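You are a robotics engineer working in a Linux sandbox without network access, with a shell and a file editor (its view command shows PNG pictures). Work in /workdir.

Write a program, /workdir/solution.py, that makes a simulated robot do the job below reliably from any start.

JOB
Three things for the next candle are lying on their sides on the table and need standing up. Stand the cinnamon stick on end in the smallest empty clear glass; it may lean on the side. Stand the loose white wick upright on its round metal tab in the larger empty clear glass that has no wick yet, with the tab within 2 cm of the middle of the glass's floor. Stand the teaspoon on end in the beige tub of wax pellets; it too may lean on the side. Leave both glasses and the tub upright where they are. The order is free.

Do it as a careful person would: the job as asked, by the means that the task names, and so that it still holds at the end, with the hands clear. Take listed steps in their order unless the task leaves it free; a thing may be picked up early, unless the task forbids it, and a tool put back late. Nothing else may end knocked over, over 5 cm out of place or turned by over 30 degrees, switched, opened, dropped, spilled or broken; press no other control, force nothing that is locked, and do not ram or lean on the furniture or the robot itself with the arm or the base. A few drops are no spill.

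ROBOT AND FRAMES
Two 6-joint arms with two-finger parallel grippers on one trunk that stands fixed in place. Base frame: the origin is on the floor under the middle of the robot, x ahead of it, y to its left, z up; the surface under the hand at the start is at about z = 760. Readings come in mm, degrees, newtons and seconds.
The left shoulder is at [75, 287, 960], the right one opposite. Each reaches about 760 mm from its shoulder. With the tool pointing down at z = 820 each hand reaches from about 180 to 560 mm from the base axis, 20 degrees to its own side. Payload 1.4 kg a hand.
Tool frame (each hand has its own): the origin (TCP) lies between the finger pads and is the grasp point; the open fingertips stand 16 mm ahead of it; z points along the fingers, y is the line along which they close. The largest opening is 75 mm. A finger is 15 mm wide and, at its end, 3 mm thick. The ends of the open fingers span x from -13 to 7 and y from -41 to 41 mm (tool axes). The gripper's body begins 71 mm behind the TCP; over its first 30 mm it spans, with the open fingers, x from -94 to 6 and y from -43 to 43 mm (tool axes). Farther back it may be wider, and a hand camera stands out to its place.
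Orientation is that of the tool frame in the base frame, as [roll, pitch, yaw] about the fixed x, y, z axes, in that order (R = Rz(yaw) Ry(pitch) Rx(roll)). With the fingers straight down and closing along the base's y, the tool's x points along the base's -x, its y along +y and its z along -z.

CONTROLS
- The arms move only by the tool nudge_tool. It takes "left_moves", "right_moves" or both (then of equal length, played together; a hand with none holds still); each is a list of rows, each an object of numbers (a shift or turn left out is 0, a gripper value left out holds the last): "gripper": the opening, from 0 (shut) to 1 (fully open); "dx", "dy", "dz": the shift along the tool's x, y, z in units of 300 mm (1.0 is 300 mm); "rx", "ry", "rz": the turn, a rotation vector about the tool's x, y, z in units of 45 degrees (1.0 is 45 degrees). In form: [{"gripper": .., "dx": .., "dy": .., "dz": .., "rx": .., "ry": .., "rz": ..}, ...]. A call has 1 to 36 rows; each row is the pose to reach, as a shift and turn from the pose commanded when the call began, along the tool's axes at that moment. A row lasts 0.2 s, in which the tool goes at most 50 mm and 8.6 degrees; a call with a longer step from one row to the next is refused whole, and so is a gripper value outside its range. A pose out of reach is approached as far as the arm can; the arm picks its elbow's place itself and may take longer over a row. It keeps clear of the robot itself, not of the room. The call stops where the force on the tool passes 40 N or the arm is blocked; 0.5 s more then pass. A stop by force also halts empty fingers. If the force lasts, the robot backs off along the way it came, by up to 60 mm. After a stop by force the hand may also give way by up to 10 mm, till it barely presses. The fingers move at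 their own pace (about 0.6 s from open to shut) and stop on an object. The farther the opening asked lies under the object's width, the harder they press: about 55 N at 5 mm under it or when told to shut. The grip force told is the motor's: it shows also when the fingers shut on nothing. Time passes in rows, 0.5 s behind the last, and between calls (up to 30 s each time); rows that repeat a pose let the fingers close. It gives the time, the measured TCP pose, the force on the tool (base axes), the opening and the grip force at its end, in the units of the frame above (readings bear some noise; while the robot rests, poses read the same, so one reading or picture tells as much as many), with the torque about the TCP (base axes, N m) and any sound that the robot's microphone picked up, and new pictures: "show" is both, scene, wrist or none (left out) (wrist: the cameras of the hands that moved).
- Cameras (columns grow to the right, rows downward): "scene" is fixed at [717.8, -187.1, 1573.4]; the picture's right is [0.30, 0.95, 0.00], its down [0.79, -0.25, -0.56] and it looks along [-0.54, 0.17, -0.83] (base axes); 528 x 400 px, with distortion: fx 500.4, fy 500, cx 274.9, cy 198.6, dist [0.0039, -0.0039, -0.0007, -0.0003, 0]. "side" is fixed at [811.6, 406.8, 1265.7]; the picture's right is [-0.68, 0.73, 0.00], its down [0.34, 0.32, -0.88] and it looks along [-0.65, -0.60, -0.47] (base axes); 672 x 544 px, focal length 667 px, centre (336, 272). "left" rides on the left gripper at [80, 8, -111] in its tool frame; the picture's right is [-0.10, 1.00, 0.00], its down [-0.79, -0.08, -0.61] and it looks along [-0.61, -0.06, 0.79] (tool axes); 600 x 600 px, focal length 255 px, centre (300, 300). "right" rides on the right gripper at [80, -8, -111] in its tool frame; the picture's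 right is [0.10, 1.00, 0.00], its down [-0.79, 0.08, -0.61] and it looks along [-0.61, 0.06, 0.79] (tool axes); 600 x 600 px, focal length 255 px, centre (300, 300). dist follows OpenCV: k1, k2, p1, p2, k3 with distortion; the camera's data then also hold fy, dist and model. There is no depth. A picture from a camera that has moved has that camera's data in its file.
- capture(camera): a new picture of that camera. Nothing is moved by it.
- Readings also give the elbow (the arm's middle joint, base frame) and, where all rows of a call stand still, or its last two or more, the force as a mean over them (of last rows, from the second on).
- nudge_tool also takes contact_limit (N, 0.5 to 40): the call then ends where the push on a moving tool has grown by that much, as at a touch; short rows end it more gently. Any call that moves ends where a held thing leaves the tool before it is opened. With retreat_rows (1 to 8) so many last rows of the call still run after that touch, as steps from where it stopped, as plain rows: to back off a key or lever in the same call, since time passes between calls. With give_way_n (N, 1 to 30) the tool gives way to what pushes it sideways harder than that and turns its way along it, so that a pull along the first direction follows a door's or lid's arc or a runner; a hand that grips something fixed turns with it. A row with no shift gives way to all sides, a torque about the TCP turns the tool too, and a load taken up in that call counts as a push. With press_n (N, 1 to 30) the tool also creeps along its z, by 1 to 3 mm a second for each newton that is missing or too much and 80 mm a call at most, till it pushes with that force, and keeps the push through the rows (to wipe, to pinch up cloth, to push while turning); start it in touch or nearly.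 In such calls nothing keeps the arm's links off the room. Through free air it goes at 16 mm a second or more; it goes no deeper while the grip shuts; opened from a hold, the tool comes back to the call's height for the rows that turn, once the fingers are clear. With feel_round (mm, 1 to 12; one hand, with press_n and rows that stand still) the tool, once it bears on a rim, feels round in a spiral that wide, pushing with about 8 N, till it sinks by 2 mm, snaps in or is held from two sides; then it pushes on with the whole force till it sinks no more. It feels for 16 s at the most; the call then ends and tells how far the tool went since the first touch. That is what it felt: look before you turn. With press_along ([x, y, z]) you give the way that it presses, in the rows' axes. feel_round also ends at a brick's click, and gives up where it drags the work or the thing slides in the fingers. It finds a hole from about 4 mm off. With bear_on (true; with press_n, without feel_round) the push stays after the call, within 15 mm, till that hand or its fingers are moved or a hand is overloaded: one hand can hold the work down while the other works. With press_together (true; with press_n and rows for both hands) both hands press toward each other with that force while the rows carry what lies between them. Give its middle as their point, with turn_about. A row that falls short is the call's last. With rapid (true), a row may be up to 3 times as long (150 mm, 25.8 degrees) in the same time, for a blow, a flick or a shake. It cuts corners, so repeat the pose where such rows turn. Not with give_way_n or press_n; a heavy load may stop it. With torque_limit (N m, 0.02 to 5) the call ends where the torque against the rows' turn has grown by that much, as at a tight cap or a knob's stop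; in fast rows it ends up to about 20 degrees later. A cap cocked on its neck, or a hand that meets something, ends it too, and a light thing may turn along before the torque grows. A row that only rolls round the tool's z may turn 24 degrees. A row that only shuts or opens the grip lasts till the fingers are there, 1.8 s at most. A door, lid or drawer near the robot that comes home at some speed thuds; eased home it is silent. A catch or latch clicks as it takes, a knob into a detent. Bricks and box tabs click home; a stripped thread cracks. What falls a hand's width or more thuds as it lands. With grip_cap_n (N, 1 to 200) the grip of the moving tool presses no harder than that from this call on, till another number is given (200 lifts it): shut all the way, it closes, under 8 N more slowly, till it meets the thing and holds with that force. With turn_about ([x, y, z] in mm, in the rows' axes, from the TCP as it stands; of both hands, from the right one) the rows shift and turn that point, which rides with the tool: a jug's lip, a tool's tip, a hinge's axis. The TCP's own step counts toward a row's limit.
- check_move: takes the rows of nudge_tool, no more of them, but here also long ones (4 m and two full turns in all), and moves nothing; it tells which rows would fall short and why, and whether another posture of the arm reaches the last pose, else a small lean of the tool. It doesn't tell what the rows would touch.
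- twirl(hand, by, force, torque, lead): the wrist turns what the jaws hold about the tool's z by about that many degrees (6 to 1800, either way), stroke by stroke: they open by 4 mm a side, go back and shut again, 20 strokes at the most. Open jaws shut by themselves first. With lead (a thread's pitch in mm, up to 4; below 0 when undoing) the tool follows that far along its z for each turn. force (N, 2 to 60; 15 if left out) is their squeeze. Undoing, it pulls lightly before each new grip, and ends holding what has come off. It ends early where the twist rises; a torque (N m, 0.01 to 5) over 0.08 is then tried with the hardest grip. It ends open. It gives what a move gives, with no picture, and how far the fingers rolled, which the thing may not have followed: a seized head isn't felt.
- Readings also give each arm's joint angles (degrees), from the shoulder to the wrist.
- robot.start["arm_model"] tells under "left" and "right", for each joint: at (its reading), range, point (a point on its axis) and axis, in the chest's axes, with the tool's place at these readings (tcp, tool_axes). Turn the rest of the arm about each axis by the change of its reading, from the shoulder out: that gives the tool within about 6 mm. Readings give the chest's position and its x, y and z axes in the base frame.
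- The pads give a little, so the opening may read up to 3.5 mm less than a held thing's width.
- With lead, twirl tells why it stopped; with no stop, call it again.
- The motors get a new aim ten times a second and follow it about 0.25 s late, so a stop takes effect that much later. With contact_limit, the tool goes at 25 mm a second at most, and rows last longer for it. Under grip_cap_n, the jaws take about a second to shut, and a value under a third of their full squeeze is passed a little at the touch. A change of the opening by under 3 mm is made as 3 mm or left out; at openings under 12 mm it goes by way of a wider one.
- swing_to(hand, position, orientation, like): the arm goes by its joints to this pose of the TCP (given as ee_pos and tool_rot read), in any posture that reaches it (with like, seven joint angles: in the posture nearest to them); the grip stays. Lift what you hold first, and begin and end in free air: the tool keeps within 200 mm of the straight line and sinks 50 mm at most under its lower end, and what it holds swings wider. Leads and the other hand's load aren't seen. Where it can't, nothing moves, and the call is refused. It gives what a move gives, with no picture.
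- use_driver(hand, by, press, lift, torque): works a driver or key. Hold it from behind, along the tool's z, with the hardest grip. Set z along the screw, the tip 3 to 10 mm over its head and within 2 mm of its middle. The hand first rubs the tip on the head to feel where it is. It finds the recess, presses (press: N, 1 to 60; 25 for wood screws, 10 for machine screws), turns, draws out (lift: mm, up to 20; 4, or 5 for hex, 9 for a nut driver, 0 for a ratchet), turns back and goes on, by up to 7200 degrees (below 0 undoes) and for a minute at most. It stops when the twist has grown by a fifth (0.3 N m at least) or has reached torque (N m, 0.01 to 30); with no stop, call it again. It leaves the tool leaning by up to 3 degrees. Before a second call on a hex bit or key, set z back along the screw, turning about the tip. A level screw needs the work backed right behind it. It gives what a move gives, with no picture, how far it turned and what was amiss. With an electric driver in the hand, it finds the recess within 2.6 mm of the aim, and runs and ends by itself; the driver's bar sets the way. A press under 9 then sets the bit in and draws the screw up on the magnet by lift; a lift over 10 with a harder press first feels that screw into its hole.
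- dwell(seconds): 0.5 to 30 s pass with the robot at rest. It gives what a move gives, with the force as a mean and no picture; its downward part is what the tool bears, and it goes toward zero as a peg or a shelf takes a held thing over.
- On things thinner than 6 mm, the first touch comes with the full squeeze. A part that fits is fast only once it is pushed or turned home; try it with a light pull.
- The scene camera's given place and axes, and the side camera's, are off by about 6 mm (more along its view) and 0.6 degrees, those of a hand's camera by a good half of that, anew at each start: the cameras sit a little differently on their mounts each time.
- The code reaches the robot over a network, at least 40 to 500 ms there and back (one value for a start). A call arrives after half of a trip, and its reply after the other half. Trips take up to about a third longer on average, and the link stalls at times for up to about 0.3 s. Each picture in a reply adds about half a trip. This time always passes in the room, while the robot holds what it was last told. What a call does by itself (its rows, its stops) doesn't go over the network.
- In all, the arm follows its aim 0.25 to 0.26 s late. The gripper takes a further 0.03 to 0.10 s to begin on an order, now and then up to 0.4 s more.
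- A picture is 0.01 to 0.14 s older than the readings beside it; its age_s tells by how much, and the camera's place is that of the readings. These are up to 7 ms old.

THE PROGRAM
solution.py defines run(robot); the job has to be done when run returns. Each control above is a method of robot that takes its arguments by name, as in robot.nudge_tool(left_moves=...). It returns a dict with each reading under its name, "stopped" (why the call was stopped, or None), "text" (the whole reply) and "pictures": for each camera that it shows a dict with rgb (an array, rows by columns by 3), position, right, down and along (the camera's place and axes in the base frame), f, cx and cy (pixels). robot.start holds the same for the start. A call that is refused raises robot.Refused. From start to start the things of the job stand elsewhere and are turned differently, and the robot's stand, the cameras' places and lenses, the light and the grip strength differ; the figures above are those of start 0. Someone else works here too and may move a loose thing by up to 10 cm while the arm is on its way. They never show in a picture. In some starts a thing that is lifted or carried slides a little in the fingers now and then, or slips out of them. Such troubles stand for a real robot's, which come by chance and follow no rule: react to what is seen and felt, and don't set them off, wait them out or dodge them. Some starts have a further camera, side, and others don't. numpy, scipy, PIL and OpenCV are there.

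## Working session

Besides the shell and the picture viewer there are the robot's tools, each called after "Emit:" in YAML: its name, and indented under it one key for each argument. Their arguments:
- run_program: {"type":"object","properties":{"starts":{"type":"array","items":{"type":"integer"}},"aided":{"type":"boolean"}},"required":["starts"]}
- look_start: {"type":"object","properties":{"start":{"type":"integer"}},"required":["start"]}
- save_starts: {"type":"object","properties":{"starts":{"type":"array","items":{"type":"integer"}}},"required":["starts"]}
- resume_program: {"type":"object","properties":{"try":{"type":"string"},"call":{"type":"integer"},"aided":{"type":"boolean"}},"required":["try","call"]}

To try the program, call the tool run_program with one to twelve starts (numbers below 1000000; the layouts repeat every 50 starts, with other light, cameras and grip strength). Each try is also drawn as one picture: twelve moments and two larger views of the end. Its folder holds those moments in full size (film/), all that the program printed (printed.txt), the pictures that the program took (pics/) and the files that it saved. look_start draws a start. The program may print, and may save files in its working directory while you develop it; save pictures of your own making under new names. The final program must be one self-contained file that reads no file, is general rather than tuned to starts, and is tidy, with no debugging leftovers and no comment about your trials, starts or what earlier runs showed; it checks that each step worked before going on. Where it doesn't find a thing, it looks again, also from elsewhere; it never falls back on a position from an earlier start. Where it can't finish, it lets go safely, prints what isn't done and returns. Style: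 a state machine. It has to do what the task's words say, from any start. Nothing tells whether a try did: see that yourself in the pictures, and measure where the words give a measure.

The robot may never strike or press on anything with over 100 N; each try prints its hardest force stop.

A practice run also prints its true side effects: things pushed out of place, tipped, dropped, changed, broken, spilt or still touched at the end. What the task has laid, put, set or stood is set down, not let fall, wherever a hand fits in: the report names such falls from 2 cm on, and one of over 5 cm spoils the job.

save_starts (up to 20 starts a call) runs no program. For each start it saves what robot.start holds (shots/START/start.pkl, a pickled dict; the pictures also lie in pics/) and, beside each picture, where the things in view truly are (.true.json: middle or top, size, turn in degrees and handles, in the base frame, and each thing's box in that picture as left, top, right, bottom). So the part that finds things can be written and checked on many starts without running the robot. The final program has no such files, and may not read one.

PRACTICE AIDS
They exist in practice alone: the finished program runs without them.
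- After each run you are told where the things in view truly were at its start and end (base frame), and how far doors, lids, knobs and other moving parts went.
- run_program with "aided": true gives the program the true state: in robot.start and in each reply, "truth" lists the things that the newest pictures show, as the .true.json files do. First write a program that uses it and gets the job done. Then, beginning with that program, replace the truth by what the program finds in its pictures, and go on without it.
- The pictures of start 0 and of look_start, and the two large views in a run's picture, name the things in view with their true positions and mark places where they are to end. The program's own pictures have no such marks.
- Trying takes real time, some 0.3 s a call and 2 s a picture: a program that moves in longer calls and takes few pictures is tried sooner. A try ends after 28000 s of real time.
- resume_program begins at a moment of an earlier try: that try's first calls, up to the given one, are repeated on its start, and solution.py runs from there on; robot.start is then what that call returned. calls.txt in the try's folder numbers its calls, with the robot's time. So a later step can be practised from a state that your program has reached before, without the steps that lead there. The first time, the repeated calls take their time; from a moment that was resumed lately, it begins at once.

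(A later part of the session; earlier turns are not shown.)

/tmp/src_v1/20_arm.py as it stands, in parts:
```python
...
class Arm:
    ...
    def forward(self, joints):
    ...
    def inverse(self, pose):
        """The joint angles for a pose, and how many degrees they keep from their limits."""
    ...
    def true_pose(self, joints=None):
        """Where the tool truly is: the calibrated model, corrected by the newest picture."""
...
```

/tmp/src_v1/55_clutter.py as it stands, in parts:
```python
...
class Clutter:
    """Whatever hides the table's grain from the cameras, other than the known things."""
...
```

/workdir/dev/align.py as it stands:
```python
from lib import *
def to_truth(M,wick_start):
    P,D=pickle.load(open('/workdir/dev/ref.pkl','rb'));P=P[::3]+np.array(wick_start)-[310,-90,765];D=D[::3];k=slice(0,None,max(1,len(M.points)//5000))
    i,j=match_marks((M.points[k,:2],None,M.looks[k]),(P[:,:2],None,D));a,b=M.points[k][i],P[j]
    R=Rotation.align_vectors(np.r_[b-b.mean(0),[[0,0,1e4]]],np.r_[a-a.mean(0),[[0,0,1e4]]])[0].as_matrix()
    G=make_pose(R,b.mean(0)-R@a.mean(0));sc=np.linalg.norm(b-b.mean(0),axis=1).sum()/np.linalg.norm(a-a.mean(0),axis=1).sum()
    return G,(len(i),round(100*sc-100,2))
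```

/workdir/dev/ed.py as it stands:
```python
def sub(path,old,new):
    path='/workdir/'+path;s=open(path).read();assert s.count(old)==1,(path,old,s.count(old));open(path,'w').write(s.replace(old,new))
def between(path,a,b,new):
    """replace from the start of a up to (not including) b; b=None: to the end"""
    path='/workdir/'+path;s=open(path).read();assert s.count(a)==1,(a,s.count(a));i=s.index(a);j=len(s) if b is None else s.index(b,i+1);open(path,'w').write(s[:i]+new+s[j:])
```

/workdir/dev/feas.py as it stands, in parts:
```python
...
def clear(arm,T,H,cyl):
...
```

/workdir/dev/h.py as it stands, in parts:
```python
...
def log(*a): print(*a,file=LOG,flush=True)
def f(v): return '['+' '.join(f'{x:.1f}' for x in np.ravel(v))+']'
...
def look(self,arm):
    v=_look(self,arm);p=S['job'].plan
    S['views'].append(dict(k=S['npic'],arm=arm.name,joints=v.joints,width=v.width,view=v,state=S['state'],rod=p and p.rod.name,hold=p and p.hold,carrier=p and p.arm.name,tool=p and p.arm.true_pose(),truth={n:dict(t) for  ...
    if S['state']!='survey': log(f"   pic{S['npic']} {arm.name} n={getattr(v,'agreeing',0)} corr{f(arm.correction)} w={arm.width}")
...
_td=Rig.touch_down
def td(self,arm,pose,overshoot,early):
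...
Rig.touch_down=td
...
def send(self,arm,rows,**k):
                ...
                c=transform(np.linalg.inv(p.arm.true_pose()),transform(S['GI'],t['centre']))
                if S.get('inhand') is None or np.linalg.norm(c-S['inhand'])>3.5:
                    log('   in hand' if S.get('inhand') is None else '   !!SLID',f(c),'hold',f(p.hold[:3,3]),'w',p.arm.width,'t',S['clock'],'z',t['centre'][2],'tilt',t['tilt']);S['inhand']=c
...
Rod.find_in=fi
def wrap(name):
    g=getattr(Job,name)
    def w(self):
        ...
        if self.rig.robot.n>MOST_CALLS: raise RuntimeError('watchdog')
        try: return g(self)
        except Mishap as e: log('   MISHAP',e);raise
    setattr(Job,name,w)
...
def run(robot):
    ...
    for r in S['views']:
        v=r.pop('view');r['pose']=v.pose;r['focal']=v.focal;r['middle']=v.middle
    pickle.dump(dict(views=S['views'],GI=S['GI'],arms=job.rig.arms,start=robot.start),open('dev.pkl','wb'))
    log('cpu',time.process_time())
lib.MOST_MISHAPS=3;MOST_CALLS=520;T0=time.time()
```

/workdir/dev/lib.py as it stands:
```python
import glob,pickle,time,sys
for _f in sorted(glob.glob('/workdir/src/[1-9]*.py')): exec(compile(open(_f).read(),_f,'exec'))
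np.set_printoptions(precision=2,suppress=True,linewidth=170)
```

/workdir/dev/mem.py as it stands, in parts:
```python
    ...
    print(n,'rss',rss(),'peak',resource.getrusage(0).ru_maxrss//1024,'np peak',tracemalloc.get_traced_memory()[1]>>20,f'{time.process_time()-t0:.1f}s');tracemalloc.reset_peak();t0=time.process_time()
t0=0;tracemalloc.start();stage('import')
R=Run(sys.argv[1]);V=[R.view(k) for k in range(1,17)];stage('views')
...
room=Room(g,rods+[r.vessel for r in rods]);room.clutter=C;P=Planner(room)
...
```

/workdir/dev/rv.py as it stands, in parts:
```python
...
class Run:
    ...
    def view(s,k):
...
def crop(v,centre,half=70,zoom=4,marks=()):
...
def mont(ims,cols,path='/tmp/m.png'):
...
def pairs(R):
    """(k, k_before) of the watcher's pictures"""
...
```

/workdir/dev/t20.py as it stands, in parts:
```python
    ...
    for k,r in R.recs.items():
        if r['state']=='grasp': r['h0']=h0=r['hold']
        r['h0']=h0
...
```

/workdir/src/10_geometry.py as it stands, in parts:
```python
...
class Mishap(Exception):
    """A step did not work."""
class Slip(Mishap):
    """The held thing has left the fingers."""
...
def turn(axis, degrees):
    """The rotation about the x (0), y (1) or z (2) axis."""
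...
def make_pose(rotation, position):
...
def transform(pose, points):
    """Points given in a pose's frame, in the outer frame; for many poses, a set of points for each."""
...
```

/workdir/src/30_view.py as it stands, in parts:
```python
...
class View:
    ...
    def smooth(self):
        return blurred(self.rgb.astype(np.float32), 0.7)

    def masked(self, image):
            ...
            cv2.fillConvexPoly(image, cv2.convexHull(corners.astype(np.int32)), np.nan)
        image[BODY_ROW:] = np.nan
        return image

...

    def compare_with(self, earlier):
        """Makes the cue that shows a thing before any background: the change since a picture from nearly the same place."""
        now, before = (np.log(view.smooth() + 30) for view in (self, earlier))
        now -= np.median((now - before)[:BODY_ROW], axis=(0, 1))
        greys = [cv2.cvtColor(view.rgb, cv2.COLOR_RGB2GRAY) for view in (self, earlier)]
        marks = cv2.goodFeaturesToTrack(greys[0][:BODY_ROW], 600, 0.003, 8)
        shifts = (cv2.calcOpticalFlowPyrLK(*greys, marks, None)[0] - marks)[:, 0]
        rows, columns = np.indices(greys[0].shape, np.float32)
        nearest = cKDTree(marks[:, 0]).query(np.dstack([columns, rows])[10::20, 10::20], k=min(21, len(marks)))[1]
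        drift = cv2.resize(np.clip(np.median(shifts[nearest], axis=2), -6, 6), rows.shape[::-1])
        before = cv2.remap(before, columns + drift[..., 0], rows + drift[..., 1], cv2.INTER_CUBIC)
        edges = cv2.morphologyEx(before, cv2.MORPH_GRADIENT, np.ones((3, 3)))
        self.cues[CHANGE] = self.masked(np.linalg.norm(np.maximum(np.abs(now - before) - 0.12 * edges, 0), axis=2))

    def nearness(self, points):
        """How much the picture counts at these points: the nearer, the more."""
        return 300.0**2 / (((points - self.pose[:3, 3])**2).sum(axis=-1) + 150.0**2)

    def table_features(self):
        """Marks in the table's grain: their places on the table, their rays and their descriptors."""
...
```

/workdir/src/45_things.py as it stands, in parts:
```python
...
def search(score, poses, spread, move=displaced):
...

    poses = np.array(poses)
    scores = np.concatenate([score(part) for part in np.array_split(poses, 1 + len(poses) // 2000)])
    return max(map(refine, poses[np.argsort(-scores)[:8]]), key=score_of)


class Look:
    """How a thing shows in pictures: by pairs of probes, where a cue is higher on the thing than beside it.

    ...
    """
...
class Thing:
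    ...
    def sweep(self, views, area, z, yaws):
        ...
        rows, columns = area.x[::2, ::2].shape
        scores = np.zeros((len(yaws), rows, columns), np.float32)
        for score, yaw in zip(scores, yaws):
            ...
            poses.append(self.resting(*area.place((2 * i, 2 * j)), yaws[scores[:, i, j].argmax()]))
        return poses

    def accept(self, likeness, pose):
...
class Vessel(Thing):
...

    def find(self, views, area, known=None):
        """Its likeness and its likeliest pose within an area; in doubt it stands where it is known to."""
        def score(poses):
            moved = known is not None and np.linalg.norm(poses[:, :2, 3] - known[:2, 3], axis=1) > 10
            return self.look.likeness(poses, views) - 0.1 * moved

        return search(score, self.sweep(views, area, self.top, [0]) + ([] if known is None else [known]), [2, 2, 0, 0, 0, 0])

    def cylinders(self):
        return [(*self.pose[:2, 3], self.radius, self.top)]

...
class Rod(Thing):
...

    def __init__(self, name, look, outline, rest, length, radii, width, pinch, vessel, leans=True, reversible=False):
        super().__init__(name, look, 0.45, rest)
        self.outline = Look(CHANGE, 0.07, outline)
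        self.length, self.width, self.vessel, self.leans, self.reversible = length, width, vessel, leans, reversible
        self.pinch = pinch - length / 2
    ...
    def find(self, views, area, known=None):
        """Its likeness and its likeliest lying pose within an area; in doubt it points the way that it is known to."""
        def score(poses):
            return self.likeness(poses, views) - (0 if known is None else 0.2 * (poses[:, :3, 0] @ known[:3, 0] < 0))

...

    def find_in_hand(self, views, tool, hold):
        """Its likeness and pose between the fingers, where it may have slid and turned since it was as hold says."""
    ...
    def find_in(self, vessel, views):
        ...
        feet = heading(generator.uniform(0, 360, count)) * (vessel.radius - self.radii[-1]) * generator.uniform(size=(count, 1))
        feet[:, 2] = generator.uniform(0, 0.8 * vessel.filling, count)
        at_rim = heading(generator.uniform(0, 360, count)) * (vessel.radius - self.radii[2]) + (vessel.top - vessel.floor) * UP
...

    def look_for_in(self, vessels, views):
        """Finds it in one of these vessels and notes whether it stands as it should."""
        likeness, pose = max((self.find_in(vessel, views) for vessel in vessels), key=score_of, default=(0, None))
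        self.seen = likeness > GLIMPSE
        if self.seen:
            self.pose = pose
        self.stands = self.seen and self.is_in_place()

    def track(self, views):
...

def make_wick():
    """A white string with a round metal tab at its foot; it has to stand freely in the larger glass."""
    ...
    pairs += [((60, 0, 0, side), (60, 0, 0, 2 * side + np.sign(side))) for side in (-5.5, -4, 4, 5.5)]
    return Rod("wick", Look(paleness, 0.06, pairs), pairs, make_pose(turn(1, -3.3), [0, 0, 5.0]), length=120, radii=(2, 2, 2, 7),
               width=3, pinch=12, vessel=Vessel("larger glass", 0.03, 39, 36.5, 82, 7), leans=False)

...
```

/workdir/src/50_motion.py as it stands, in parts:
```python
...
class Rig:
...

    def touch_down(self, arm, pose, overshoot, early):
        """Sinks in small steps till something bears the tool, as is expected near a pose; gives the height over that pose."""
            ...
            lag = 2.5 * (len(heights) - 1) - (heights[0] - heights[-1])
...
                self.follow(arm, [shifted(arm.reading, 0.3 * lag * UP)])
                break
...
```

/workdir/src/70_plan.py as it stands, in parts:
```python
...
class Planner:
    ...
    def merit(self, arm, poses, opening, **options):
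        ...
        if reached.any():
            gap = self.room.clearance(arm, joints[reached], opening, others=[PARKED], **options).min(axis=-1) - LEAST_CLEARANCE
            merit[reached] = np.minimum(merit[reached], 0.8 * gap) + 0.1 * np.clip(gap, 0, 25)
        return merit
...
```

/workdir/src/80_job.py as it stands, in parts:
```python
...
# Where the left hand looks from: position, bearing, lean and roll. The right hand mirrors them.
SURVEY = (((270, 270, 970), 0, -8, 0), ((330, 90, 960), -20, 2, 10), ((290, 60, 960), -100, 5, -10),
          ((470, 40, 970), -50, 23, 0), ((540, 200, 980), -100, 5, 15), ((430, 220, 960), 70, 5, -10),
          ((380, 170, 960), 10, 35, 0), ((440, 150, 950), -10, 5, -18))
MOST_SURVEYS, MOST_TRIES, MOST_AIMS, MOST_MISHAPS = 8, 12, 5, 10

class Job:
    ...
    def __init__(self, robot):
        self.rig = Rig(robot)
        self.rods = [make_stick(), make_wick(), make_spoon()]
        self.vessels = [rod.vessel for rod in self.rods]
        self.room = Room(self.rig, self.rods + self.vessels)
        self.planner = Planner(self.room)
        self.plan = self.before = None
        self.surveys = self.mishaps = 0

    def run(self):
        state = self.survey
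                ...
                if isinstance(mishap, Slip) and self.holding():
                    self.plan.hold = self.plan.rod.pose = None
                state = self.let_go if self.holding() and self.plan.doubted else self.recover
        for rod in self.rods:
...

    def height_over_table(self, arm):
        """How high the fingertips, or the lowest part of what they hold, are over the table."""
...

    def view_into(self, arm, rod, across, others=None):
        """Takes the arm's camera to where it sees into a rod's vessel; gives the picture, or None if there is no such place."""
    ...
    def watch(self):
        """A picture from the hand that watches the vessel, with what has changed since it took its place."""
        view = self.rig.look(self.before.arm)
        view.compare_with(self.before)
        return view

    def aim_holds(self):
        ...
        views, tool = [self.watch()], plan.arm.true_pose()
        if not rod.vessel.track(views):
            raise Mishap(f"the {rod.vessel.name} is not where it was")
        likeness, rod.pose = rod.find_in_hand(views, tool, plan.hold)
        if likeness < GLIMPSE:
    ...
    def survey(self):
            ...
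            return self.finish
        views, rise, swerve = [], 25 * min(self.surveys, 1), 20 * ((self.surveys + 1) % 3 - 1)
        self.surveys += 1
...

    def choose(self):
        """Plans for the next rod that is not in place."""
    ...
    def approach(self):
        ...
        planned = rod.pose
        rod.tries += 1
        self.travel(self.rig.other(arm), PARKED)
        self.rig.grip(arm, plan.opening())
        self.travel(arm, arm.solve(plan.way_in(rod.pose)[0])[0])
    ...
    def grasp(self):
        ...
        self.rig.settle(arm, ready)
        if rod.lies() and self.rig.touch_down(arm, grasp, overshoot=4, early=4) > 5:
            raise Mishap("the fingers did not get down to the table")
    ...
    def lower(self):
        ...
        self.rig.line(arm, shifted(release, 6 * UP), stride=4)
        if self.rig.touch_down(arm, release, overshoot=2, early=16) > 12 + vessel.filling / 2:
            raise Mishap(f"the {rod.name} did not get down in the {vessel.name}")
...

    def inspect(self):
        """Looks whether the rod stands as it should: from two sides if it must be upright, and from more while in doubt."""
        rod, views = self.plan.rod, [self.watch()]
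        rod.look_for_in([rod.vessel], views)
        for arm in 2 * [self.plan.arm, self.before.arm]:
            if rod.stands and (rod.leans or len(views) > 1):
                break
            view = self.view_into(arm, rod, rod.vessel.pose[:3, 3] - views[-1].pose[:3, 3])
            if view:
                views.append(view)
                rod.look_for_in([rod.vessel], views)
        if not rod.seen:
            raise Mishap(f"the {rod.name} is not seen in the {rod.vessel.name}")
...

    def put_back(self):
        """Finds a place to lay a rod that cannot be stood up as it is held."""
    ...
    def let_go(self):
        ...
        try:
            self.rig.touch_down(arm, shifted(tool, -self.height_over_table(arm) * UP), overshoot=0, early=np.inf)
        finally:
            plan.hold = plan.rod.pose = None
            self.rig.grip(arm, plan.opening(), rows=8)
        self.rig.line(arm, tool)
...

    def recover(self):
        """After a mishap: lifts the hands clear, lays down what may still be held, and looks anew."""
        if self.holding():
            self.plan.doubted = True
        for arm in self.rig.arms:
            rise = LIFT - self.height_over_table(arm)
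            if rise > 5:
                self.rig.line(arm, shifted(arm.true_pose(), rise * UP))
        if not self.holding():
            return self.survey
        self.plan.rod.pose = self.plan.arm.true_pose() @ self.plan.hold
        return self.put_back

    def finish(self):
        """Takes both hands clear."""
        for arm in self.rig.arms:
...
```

View /tmp/m.png

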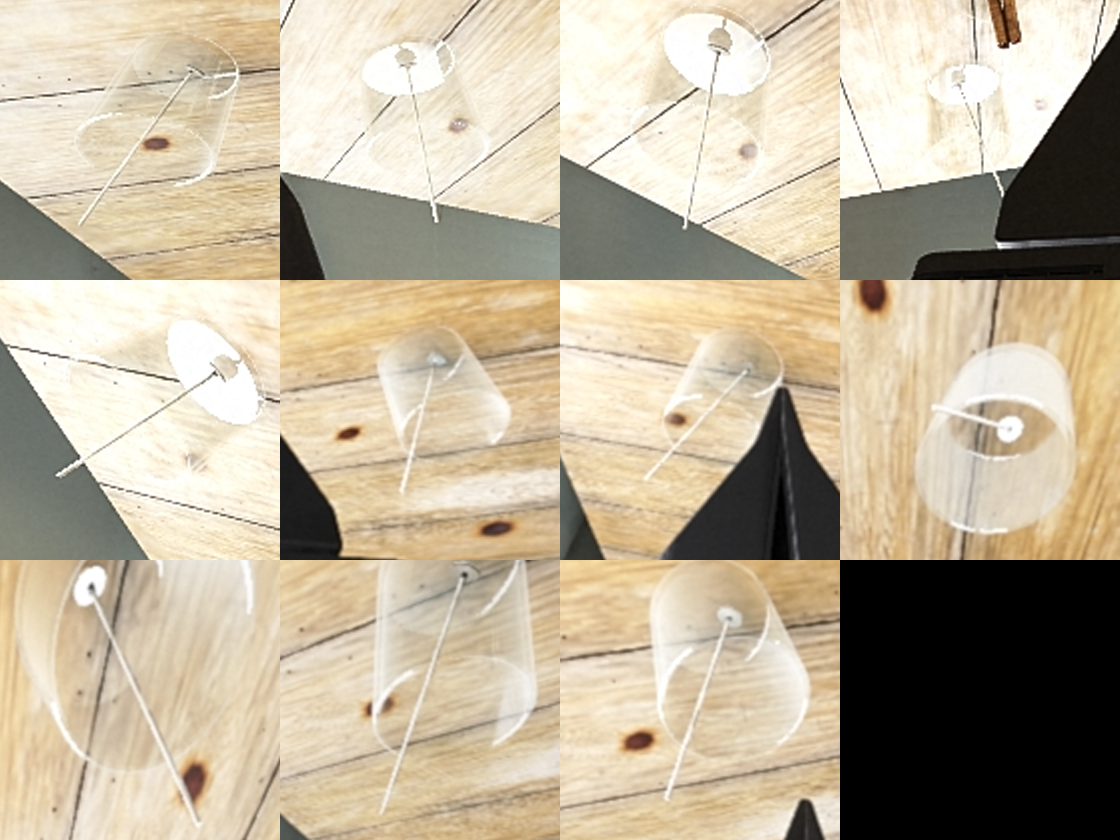

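```bash
cd /workdir && cat > /tmp/v.py <<'EOF'
import sys;sys.path.insert(0,'/workdir/dev')
from rv import *
R=Run('012_start32');ims=[]
for k,b in pairs(R)[:2]:
    v=R.view(k);r=R.recs[k];c=r['known']['small glass'][:3,3]+[0,0,50];print(k,v.pose[:3,3],r['arm'])
    ims+=[cv2.resize(v.rgb[...,::-1],(480,480)),crop(v,c,half=60,zoom=4)]
mont(ims,2)
EOF
rm -f /tmp/m.png; python3 /tmp/v.py; grep -h -A1 " align" runs/012_*/log.txt | grep -v "align\|--" | head -3; grep -h "small gl\|larger g\|tub " runs/012_*/log.txt | awk '{print $1, ($1=="tub")?$2:$3}' | sort | awk '{a[$1]=a[$1]" "$2} END{for(k in a) print k, substr(a[k],1,110)}'; grep -h "   hand" runs/012_*/log.txt | awk '{print $2}' | sort | tr '\n' ' '
```

```text
20 [ 496.51  179.01 1001.54] left
41 [ 495.94  180.11 1003.05] left
   pic23 left n=313 corr[0.3 -0.1 -0.1 0.0 -0.0 0.1] w=38.8
   pic32 right n=470 corr[0.9 -0.9 0.7 -0.0 -0.0 -0.1] w=23.6
   pic42 right n=217 corr[1.9 -0.2 1.1 0.1 -0.3 -0.1] w=23.6
larger  0.35 0.36 0.39 0.39 0.40 0.41 0.42 0.42 0.43 0.44 0.45 0.45 0.46 0.46 0.48 0.49 0.49 0.49 0.51 0.51 0.51 0.51
MISHAP  small small small wick
tub  0.26 0.30 0.34 0.39 0.40 0.40 0.40 0.42 0.42 0.42 0.43 0.43 0.44 0.44 0.45 0.45 0.45 0.46 0.46 0.46 0.46 0.47
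small  0.15 0.15 0.15 0.35 0.36 0.38 0.42 0.42 0.43 0.45 0.45 0.45 0.46 0.47 0.47 0.47 0.48 0.48 0.49 0.50 0.50 0.51
0.14 0.16 0.28 0.32 0.48 0.55 0.60 0.62 0.62 0.64 0.64 0.65 0.66 0.68 0.69 0.71 0.71 0.71 0.72 0.73 0.73 0.74 0.74 0.74 0.74 0.75 0.75 0.75 0.76 0.76 0.77 0.77 0.78 0.78 0.78 0.78 0.78 0.79 0.79 0.79 0.79 0.80 0.80 0.80 0.81 0.81 0.81 0.81 0.83 0.83 0.83 0.83 0.84 0.84 0.84 0.86 0.89 0.89 0.91 0.91 0.91 
```

View /tmp/m.png

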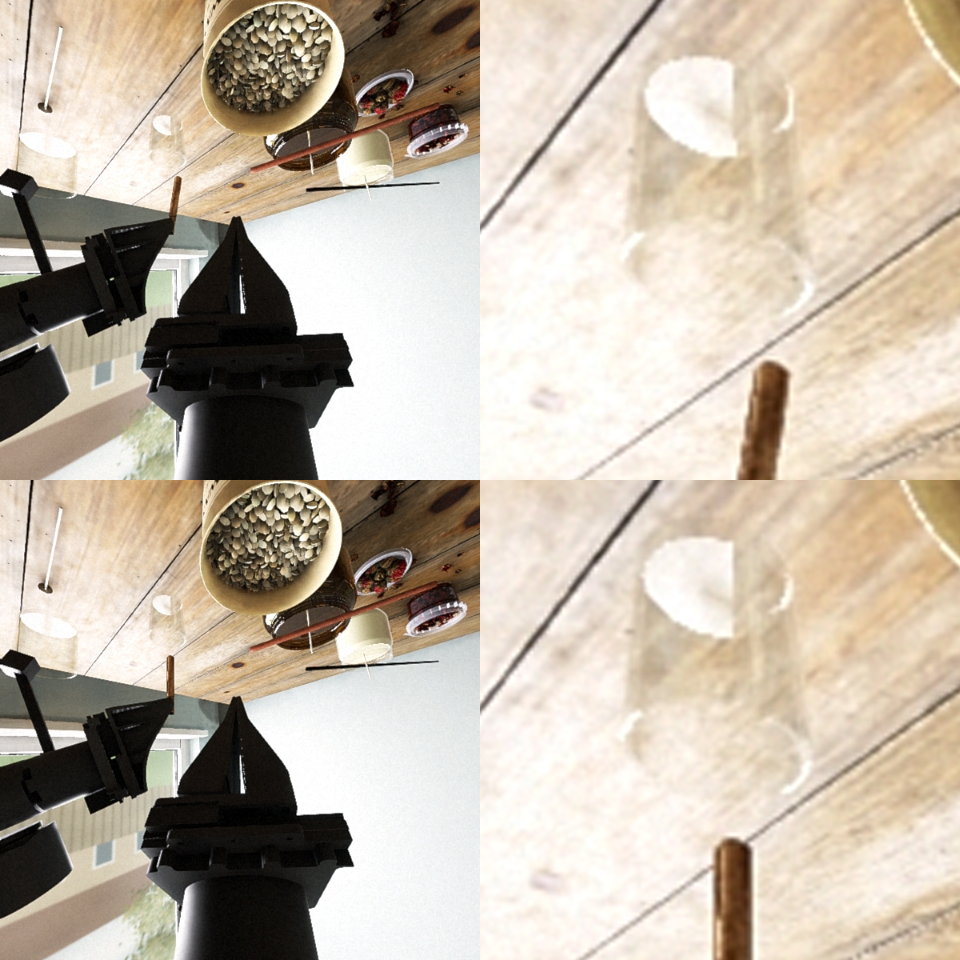

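```bash
cd /workdir && cp -r src /tmp/src_v2 && cat > /tmp/e.py <<'EOF'
import sys;sys.path.insert(0,'/workdir/dev')
from ed import *
J='src/80_job.py';T='src/45_things.py';P='src/70_plan.py';R='src/60_room.py';V='src/30_view.py';M='src/50_motion.py'
# pictures: cues only above the gripper's body; registration by pose first
sub(V,"return blurred(self.rgb.astype(np.float32), 0.7)","return blurred(self.rgb[:BODY_ROW].astype(np.float32), 0.7)")
sub(V,"        image[BODY_ROW:] = np.nan\n","")
between(V,'    def compare_with','    def nearness','''    def compare_with(self, earlier):
        """Makes the cue that shows a thing before any background: the change since a picture from nearly the same place."""
        now = np.log(self.smooth() + 30)
        pixels = np.dstack(np.indices(now.shape[:2], np.float32)[::-1])
        sights = np.dstack([(pixels - self.middle) / self.focal, np.ones(now.shape[:2])]) @ self.pose[:3, :3].T
        depths = 1 / np.maximum(sights[..., 2:] / (TABLE_Z - self.pose[2, 3]), 1 / 500)
        before = earlier.sample(np.log(earlier.smooth() + 30), self.pose[:3, 3] + depths * sights)
        before = np.where(np.isfinite(before), before, now)
        now -= np.median(now - before, axis=(0, 1))
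        greys = [np.clip(np.exp(image).mean(axis=2) - 30, 0, 255).astype(np.uint8) for image in (now, before)]
        marks = cv2.goodFeaturesToTrack(greys[0], 600, 0.003, 8)
        shifts = (cv2.calcOpticalFlowPyrLK(*greys, marks, None)[0] - marks)[:, 0]
        nearest = cKDTree(marks[:, 0]).query(pixels[10::20, 10::20], k=min(21, len(marks)))[1]
        drift = cv2.resize(np.clip(np.median(shifts[nearest], axis=2), -6, 6), pixels.shape[1::-1])
        before = cv2.remap(before, pixels + drift, None, cv2.INTER_CUBIC, borderMode=cv2.BORDER_REPLICATE)
        edges = cv2.morphologyEx(before, cv2.MORPH_GRADIENT, np.ones((3, 3)))
        self.cues[CHANGE] = self.masked(np.linalg.norm(np.maximum(np.abs(now - before) - 0.12 * edges, 0), axis=2))

''')
# sweep with a running best
between(T,'        scores = np.zeros((len(yaws)','        return poses\n','''        best, best_yaw = np.full((rows, columns), -np.inf), np.zeros((rows, columns))
        for yaw in yaws:
            score = np.zeros((rows, columns), np.float32)
            pairs = transform(self.resting(90.0, 90.0, yaw), self.look.pairs[..., :3] + self.look.pairs[..., 3:] * [0, 1, 0])
            for pair in pairs[np.abs(pairs[:, 0, 2] - z) < 7, :, :2].round().astype(int):
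                on, beside = (phases[i % 2][j % 2][i // 2:i // 2 + rows, j // 2:j // 2 + columns] for i, j in pair)
                score += np.clip(on - beside, -1, 1)
            best_yaw[score > best] = yaw
            best = np.maximum(best, score)
        poses = []
        for _ in range(5):
            i, j = np.unravel_index(best.argmax(), best.shape)
            cv2.circle(best, (int(j), int(i)), 12, -np.inf, -1)
            poses.append(self.resting(*area.place((2 * i, 2 * j)), best_yaw[i, j]))
''')
sub(T,"len(poses) // 2000","len(poses) // 1000")
sub(T,"- 0.1 * moved","- 0.15 * moved")
sub(T,"return self.likeness(poses, views) - (0 if known","return self.look.likeness(poses, views) - (0 if known")
sub(T,"super().__init__(name, look, 0.45, rest)","super().__init__(name, look, 0.5, rest)")
sub(T,"generator.uniform(0, 0.8 * vessel.filling, count)","generator.uniform(0, vessel.filling, count)")
sub(T,'''    return Rod("wick", Look(paleness, 0.06, pairs), pairs,''','''    ends = [((sign * (56 - step), 0, 0, 0), (sign * (66 + step), 0, 0, 0)) for sign in (-1, 1) for step in range(0, 21, 3)]
    return Rod("wick", Look(paleness, 0.06, pairs + ends), pairs,''')
sub(P,'''            gap = self.room.clearance(arm, joints[reached], opening, others=[PARKED], **options).min(axis=-1) - LEAST_CLEARANCE
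''','''            parts = np.array_split(joints[reached], 1 + reached.sum() // 100)
            gaps = np.vstack([self.room.clearance(arm, part, opening, others=[PARKED], **options) for part in parts])
            gap = gaps.min(axis=-1) - LEAST_CLEARANCE
''')
sub(M,"def touch_down(self, arm, pose, overshoot, early):","def touch_down(self, arm, pose, overshoot, early=4.0):")
sub(M,'''            if lag > 30 or lag > 7 and heights[-1] < early and heights[-3] - heights[-1] < 0.6:
''','''            stalled = heights[0] - heights[-1] > 1.5 and max(heights[-4:]) - heights[-1] < 0.9
            if lag > 32 or stalled and heights[-1] < early:
''')
sub(J,"overshoot=4, early=4)","overshoot=4)")
sub(J,"overshoot=2, early=16)","overshoot=2)")
EOF
python3 /tmp/e.py; sed -i "s/^CUES=.*/CUES={'k0':(paleness,0.06)}/" dev/t22.py
(python3 dev/t22.py 012_start22 012_start24 012_start25 012_start26 012_start27 > /tmp/a.txt &  python3 dev/t22.py 012_start29 012_start30 012_start31 012_start32 012_start33 > /tmp/b.txt; wait); cat /tmp/a.txt /tmp/b.txt | paste - - - ; python3 dev/mem.py 012_start22; python3 dev/t20.py all 012_start25 012_start31 012_start32 | cut -c1-75
```

```text
22 S 1 0.76/0.51@317, 177	22 n 26 0.87/0.50@461,  23	22 n 27 0.91/0.54@460, -35
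22 n 29 0.88/0.57@217, -27	22 n 30 0.89/0.31@460, -69	24 S 1 0.82/0.56@371, 252
24 n 29 0.86/0.43@514,   4	24 n 30 0.84/0.46@514,   6	25 S 1 0.76/0.58@343, 300
25 n 26 0.65/0.39@408,  82	25 n 27 0.62/0.37@408,  77	25 n 29 0.87/0.60@268,   8
25 n 30 0.89/0.49@272,  49	26 S 1 0.78/0.57@325, 179	26 S 27 0.78/0.53@325, 180
26 n 23 0.70/0.48@513,  26	26 n 24 0.72/0.45@512,  21	26 n 43 0.92/0.58@513,  23
26 n 44 0.93/0.54@395,  21	27 S 1 0.79/0.61@357, 273	27 n 23 0.86/0.48@407,  77
27 n 24 0.88/0.51@511,   8	29 S 1 0.75/0.49@301, 129	29 S 38 0.00/0.48@316,  97
29 n 26 0.87/0.55@344,  19	29 n 27 0.92/0.56@462, -54	29 n 29 0.89/0.00@  0,   0
29 n 30 0.91/0.50@463, -79	30 S 1 0.77/0.52@315, 303	30 n 26 0.80/0.59@413,  26
30 n 27 0.88/0.58@412,  28	31 S 1 0.81/0.56@391, 298	31 S 31 0.00/0.59@391, 298
31 n 26 0.88/0.51@396,  72	31 n 27 0.85/0.55@514,  71	31 n 50 0.00/0.56@305, 258
31 n 51 0.00/0.59@303, 279	32 S 1 0.72/0.70@504, 201	32 S 22 0.76/0.65@504, 204
33 S 1 0.82/0.57@320, 262	33 S 40 0.00/0.45@718, 396	33 n 26 0.84/0.55@464,   6
33 n 27 0.84/0.54@463,   8	33 n 56 0.00/0.60@465,  10	33 n 57 0.00/0.63@527, 111
import rss 102 peak 102 np peak 0 0.6s
views rss 122 peak 122 np peak 17 0.2s
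map rss 230 peak 259 np peak 73 13.6s
vessels rss 237 peak 259 np peak 85 6.2s
rods rss 237 peak 259 np peak 99 9.3s
clutter rss 251 peak 270 np peak 110 0.7s
direct rss 251 peak 270 np peak 59 0.1s
indirect rss 251 peak 270 np peak 97 9.3s
direct rss 251 peak 270 np peak 58 0.1s
indirect rss 251 peak 270 np peak 97 8.6s
direct rss 251 peak 270 np peak 58 0.1s
indirect rss 251 peak 270 np peak 98 8.5s
viewpoint rss 251 peak 270 np peak 87 0.2s
find_in rss 251 peak 270 np peak 71 1.9sTraceback (most recent call last):
  File "/workdir/dev/t20.py", line 20, in <module>
    h=displaced_within(make_pose(np.eye(3),PINCH_POINT),r['h0'],np.array(st,float));l,P=rod.find_in_hand([v],T,h)
  File "/workdir/src/10_geometry.py", line 82, in displaced_within
    return frame @ displaced(np.eye(4), step) @ np.linalg.inv(frame) @ pose
           ~~~~~~~~~~~~~~~~~~~~~~~~~~~~~~~~~~~~~~~~~~~~~~~~~~~~~~~~~~^~~~~~
ValueError: matmul: Input operand 1 does not have enough dimensions (has 0, gufunc core with signature (n?,k),(k,m?)->(n?,m?) requires 1)
```

```bash
cd /workdir && cat > /tmp/e.py <<'EOF'
import sys;sys.path.insert(0,'/workdir/dev')
from ed import *
J='src/80_job.py';T='src/45_things.py';P='src/70_plan.py';R='src/60_room.py';V='src/30_view.py';M='src/50_motion.py'
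sub(T,'''    ends = [((sign * (56 - step), 0, 0, 0), (sign * (66 + step), 0, 0, 0)) for sign in (-1, 1) for step in range(0, 21, 3)]
    return Rod("wick", Look(paleness, 0.06, pairs + ends), pairs,''','''    return Rod("wick", Look(paleness, 0.06, pairs), pairs,''')
between(T,'''    def find(self, views, area, known=None):
        """Its likeness and its likeliest pose within an area; in doubt it stands''','    def cylinders(self):\n        return [(*self','''    def find(self, views, area, known=None):
        """Its likeness and its likeliest pose within an area."""
        poses = self.sweep(views, area, self.top, [0]) + ([] if known is None else [known])
        return search(lambda poses: self.look.likeness(poses, views) - doubt(poses, known), poses, [2, 2, 0, 0, 0, 0])

''')
sub(T,'''class Look:
''','''def doubt(poses, known):
    """What is held against poses that are not where the thing was last seen, or that point the other way."""
    if known is None:
        return 0.0
    return 0.15 * (np.linalg.norm(poses[:, :2, 3] - known[:2, 3], axis=1) > 15) + 0.2 * (poses[:, :3, 0] @ known[:3, 0] < 0)


class Look:
''')
between(T,'''        """Its likeness and its likeliest lying pose within an area; in doubt''','    def find_in_hand','''        """Its likeness and its likeliest lying pose within an area, other than along the thing that looks like it."""
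        def score(poses):
            likeness, other = self.look.likeness(poses, views) - doubt(poses, known), self.lookalike
            if other and other.seen:
                likeness -= 0.4 * (other.gaps(poses[:, :3, 3]) < 6) * (np.abs(poses[:, :3, 0] @ other.pose[:3, 0]) > 0.95)
            return likeness

        poses = self.sweep(views, area, TABLE_Z + self.rest[2, 3] + 1, np.arange(0, 360, 3.0))
        poses += [turned_round(pose) for pose in poses] + ([] if known is None else [known])
        return search(score, poses, [2, 2, 0, 0, 0, 1.5])

''')
sub(T,"vessel, leans=True, reversible=False):","vessel, leans=True, reversible=False,\n                 lookalike=None):")
sub(T,"self.length, self.width, self.vessel, self.leans, self.reversible = length, width, vessel, leans, reversible","self.length, self.width, self.vessel = length, width, vessel\n        self.leans, self.reversible, self.lookalike = leans, reversible, lookalike")
sub(T,"def make_wick():","def make_wick(lookalike=None):")
sub(T,"leans=False)","leans=False, lookalike=lookalike)")
sub(T,'''    def look_for_in(self, vessels, views):
        """Finds it in one of these vessels and notes whether it stands as it should."""
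        likeness, pose = max((self.find_in(vessel, views) for vessel in vessels), key=score_of, default=(0, None))
        self.seen = likeness > GLIMPSE
        if self.seen:
            self.pose = pose
        self.stands = self.seen and self.is_in_place()
''','''    def look_for_in(self, vessels, views):
        """Looks for it in these vessels and notes whether it stands as it should."""
        self.accept(*max((self.find_in(vessel, views) for vessel in vessels), key=score_of, default=(0, None)))
        self.stands = self.seen and self.is_in_place()
''')
sub(T,"super().__init__(name, look, 0.5, rest)","super().__init__(name, look, 0.45, rest)")
sub(J,"        self.rods = [make_stick(), make_wick(), make_spoon()]\n","        spoon = make_spoon()\n        self.rods = [make_stick(), make_wick(lookalike=spoon), spoon]\n")
between(J,"SURVEY = (","MOST_SURVEYS,",'''SURVEY = (((270, 270, 995), 0, -2, 0), ((330, 90, 985), -20, 8, 10), ((290, 60, 985), -100, 11, -10),
          ((470, 40, 990), -50, 28, 0), ((540, 200, 995), -100, 9, 15), ((430, 220, 985), 70, 11, -10),
          ((380, 170, 985), 10, 38, 0), ((440, 150, 980), -10, 11, -18))
''')
sub(J,'''        self.plan = self.before = None
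        self.surveys = self.mishaps = 0
''','''        self.plan = self.before = None
        self.first_views = {}
        self.surveys = self.vain_surveys = self.mishaps = 0
''')
sub(J,'''                    self.plan.hold = self.plan.rod.pose = None
                state = self.let_go''','''                    self.lose_hold()
                state = self.let_go''')
between(J,'    def height_over_table','    def view_into','''    def lose_hold(self):
        """Notes that the rod is out of the hand; till it is seen again, the hands keep clear of where it may stand."""
        rod = self.plan.rod
        self.plan.hold, rod.pose, rod.seen = None, rod.upright(0.0), False

    def load_height(self):
        """How high the lowest part of the held rod is over the table."""
        return transform(self.plan.arm.true_pose() @ self.plan.hold, self.plan.rod.spine)[:, 2].min() - TABLE_Z

    def scan(self, swerve):
        """Pictures of the whole table from both hands, under the places that they were taken from."""
        views = {}
        for arm in self.rig.arms:
            self.rig.grip(arm, 0, force=10)
            self.travel(arm, PARKED)
        for arm in self.rig.arms:
            for (x, y, z), bearing, lean, roll in SURVEY:
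                place = (x, arm.side * y, z), arm.side * (bearing + swerve), lean, arm.side * roll
                joints, margin = arm.inverse(tool_pose(*place))
                if margin > JOINT_MARGIN and self.room.clearance(arm, joints, arm.width) > 25:
                    self.travel(arm, joints)
                    views[place] = self.rig.look(arm)
            self.travel(arm, PARKED)
        return views

''')
sub(J,'''        if not rod.vessel.track(views):
            raise Mishap(f"the {rod.vessel.name} is not where it was")
''','''        rod.vessel.track(views)
''')
between(J,'        views, rise, swerve = [], 25','    def choose','''        pictures = self.scan(swerve=(0, 20, 0, -20)[self.vain_surveys % 4])
        views = list(pictures.values())
        self.surveys += 1
        self.vain_surveys += 1
        self.rig.map = self.rig.map or TableMap(views, self.rig.arms)
        for vessel in self.vessels:
            vessel.accept(*vessel.find(views, WORK_AREA))
        compared = [view.compare_with(self.first_views[place]) for place, view in pictures.items() if place in self.first_views]
        for rod in reversed(self.rods):
            if rod.tries and compared and not (rod.stands and rod.leans):
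                rod.look_for_in([other.vessel for other in self.rods if other.vessel.seen and (other is rod or not other.stands)],
                                compared)
                if rod.seen:
                    continue
            if not rod.stands:
                rod.accept(*rod.find(views, WORK_AREA))
        self.room.clutter = Clutter(views, [part for thing in self.room.things if thing.seen for part in thing.cylinders()])
        for place, view in pictures.items():
            view.cues.clear()
            if not any(rod.tries for rod in self.rods):
                self.first_views[place] = view
        return self.choose if self.surveys > 2 or all(vessel.seen for vessel in self.vessels) else self.survey

''')
sub(V,'''np.maximum(np.abs(now - before) - 0.12 * edges, 0), axis=2))
''','''np.maximum(np.abs(now - before) - 0.12 * edges, 0), axis=2))
        return self
''')
sub(V,'"""Makes the cue that shows','"""Adds the cue that shows')
sub(J,'''        view = self.rig.look(self.before.arm)
        view.compare_with(self.before)
        return view
''','''        return self.rig.look(self.before.arm).compare_with(self.before)
''')
sub(J,'''        rod.tries += 1
''','''        rod.tries += 1
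        self.vain_surveys = 0
''')
between(J,'    def inspect','    def put_back','''    def inspect(self):
        """Looks whether the rod stands as it should, and from a second side if it has to be upright."""
        rod, views = self.plan.rod, [self.watch()]
        for arm in () if rod.leans else (self.plan.arm, self.before.arm):
            view = self.view_into(arm, rod, rod.vessel.pose[:3, 3] - self.before.pose[:3, 3])
            if view:
                views.append(view)
                break
        rod.look_for_in([rod.vessel], views)
        return self.choose if rod.stands else self.survey

''')
sub(J,"shifted(tool, -self.height_over_table(arm) * UP)","shifted(tool, -self.load_height() * UP)")
sub(J,"            plan.hold = plan.rod.pose = None\n","            self.lose_hold()\n")
between(J,'    def recover','    def finish','''    def recover(self):
        """After a mishap: lifts the working hand clear, lays down what it may still hold, and looks anew."""
        if self.plan is None:
            return self.survey
        plan, tool = self.plan, self.plan.arm.true_pose()
        plan.doubted = True
        rise = LIFT - self.load_height() if self.holding() else min(LIFT, CLEAR_Z - tool[2, 3])
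        if rise > 5:
            self.rig.line(plan.arm, shifted(tool, rise * UP))
        if not self.holding():
            return self.survey
        plan.rod.pose = plan.arm.true_pose() @ plan.hold
        return self.put_back

''')
sub(J,"MOST_SURVEYS, MOST_TRIES","CLEAR_Z = 965.0\nMOST_SURVEYS, MOST_TRIES")
sub('dev/t20.py',"if r['state']=='grasp': r['h0']=h0=r['hold']","if r['state'] in('grasp','carry'): r['h0']=h0=r['hold']")
H='dev/h.py'
sub(H,"def td(self,arm,pose,overshoot,early):\n    n=self.robot.n;h=_td(self,arm,pose,overshoot,early);log(f'   touch {h:.1f} steps {self.robot.n-n} miss',f(step_between(pose,arm.true_pose())));return h",
"def td(self,arm,pose,overshoot,early=4.0):\n    S['zs']=[arm.true_pose()[2,3]];h=_td(self,arm,pose,overshoot,early);log(f'   touch {h:.1f}',f(np.array(S['zs'])-pose[2,3]),'miss',f(step_between(pose,arm.true_pose())[:2]));return h")
sub(H,"        p=S['job'].plan\n        if p and p.hold is not None:","        p=S['job'].plan;S.setdefault('zs',[]).append(arm.true_pose()[2,3])\n        if p and p.hold is not None:")
sub(H,"width=v.width,view=v,","width=v.width,view=v if self.map is None else None,pose=v.pose,focal=v.focal,middle=v.middle,")
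sub(H,"v=r.pop('view');r['pose']=v.pose;r['focal']=v.focal;r['middle']=v.middle","v=r.pop('view')\n        if v: r['pose']=v.pose")
sub(H,"log('cpu',time.process_time())","import resource;log('cpu',round(time.process_time()),'MB',resource.getrusage(0).ru_maxrss//1024)")
sub(H,"np.linalg.norm(c-S['inhand'])>3.5:","np.linalg.norm(c-S['inhand'])>6 and np.linalg.norm(S['inhand'])<80:")
sub(H,"lib.MOST_MISHAPS=3;MOST_CALLS=520","lib.MOST_MISHAPS=4;lib.MOST_SURVEYS=5;MOST_CALLS=620")
EOF
python3 /tmp/e.py;python3 dev/t20.py all 012_start25 012_start31 012_start32 | cut -c1-75; sed -i 's/^t0=0;tracemalloc/cv2.setNumThreads(1)\nt0=0;tracemalloc/' dev/mem.py; python3 dev/mem.py 012_start22 | head -6
```

```text
25 20 cinna align 0.77 al  1.5 ac  2.0 rot  2.7 | 0.68 al  8.2 ac  0.4 rot 
25 21 cinna lower 0.64 al  1.9 ac  0.9 rot -1.1 | 0.63 al  8.0 ac -1.9 rot 
25 23 cinna align 0.80 al  0.4 ac  0.9 rot  4.1 | 0.64 al  7.5 ac  1.7 rot 
25 24 cinna lower 0.57 al  0.4 ac -0.2 rot  2.2 | 0.73 al  7.3 ac  1.7 rot 
25 25 cinna IN 0.90 (empty 0.89) [3. 0. 0.] tilt 25 true 58 True 0.3s
25 32 wick align 0.76 al  0.4 ac  0.4 rot -3.0 | 0.69 al  0.4 ac  0.4 rot -
25 33 wick lower 0.79 al -1.1 ac -0.4 rot -1.2 | 0.72 al -1.3 ac -0.3 rot -
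25 34 wick IN 0.88 (empty 0.89) [-5. -4.  0.] tilt 4 true 0 True 0.4s
25 39 teasp align 0.77 al -0.1 ac -0.2 rot  0.4 | 0.63 al  6.3 ac -1.9 rot 
25 40 teasp lower 0.78 al -0.5 ac  0.5 rot -0.7 | 0.74 al  6.0 ac -1.2 rot 
25 41 teasp IN 0.88 (empty 0.84) [ 5. -2. 10.] tilt 14 true 82 True 0.3s
31 23 cinna align 0.91 al  1.0 ac  0.2 rot -1.5 | 0.71 al  7.4 ac  2.8 rot 
31 24 cinna lower 0.85 al  0.6 ac  1.6 rot -0.5 | 0.70 al  6.4 ac  0.9 rot 
31 25 cinna IN 0.91 (empty 0.85) [-8.  9. -1.] tilt 9 true 112 True 0.3s
31 29 wick align 0.48 al -0.7 ac -1.7 rot -4.2 | 0.44 al  7.6 ac -0.8 rot -
31 30 wick lower 0.79 al -1.4 ac  0.9 rot -0.4 | 0.73 al -1.4 ac  0.9 rot -
32 20 cinna align 0.76 al  0.9 ac  1.0 rot -5.0 | 0.68 al  7.4 ac  2.6 rot 
32 41 cinna align 0.84 al  1.3 ac -0.2 rot  0.4 | 0.69 al  8.1 ac  1.2 rot 
32 58 cinna align 0.83 al -2.5 ac  0.2 rot -0.6 | 0.76 al  3.7 ac  0.3 rot 
import rss 102 peak 102 np peak 0 0.7s
views rss 122 peak 122 np peak 17 0.3s
map rss 267 peak 267 np peak 73 12.6s
vessels rss 268 peak 268 np peak 85 6.1s
rods rss 268 peak 268 np peak 99 8.3s
clutter rss 268 peak 288 np peak 110 0.7s
```

```bash
cd /workdir && cat > /tmp/e.py <<'EOF'
import sys;sys.path.insert(0,'/workdir/dev')
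from ed import *
H='dev/h.py'
sub(H,"        try: return g(self)\n","""        try:
            if INJECT and p and INJECT[0][:2]==(p.rod.name,name) and p.hold is not None:
                tilt=INJECT.pop(0)[2];log('   INJECTED DROP',tilt);T=p.arm.true_pose()
                if tilt: self.rig.line(p.arm,shifted(T@make_pose(turn(1,tilt[0]),[0,0,0]),np.array(tilt[1:])))
                self.rig.grip(p.arm,p.opening(),rows=5);raise Slip('injected')
            return g(self)
""")
sub(H,"def wrap(name):","""import os
START=int(os.getcwd().split('start')[-1]) if 'start' in os.getcwd() else -1
INJECT=list(eval(open('/workdir/dev/inject.txt').read()).get(START,[]))
def wrap(name):""")
EOF
python3 /tmp/e.py; cat > dev/inject.txt <<'EOF'
{38:[('wick','lower',(12,0,0,-50))],39:[('wick','lower',(-12,0,0,-50))],40:[('teaspoon','lower',None)],41:[('cinnamon stick','lower',None),('wick','lower',None)]}
EOF
python3 - <<'EOF'
import sys;sys.path.insert(0,'/workdir/dev')
from rv import *
R=Run('012_start22')
for a in R.arms.values():
    print([round(float(a.inverse(tool_pose((x,a.side*y,z),a.side*b,l,a.side*r))[1])) for (x,y,z),b,l,r in SURVEY], a.forward(PARKED)[:3,3])
EOF
```

```text
[8, 11, 5, 28, 13, 21, 47, 18] [ 365.84  299.9  1043.24]
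[8, 11, 5, 28, 13, 21, 47, 18] [ 365.84 -300.1  1043.24]
```

```bash
cd /workdir && sed -i 's/((290, 60, 985), -100, 11, -10)/((290, 60, 982), -100, 14, -10)/' src/80_job.py && python3 -c "
import sys;sys.path.insert(0,'dev');import h" && rm -f log.txt
```

```text
(no output)
```

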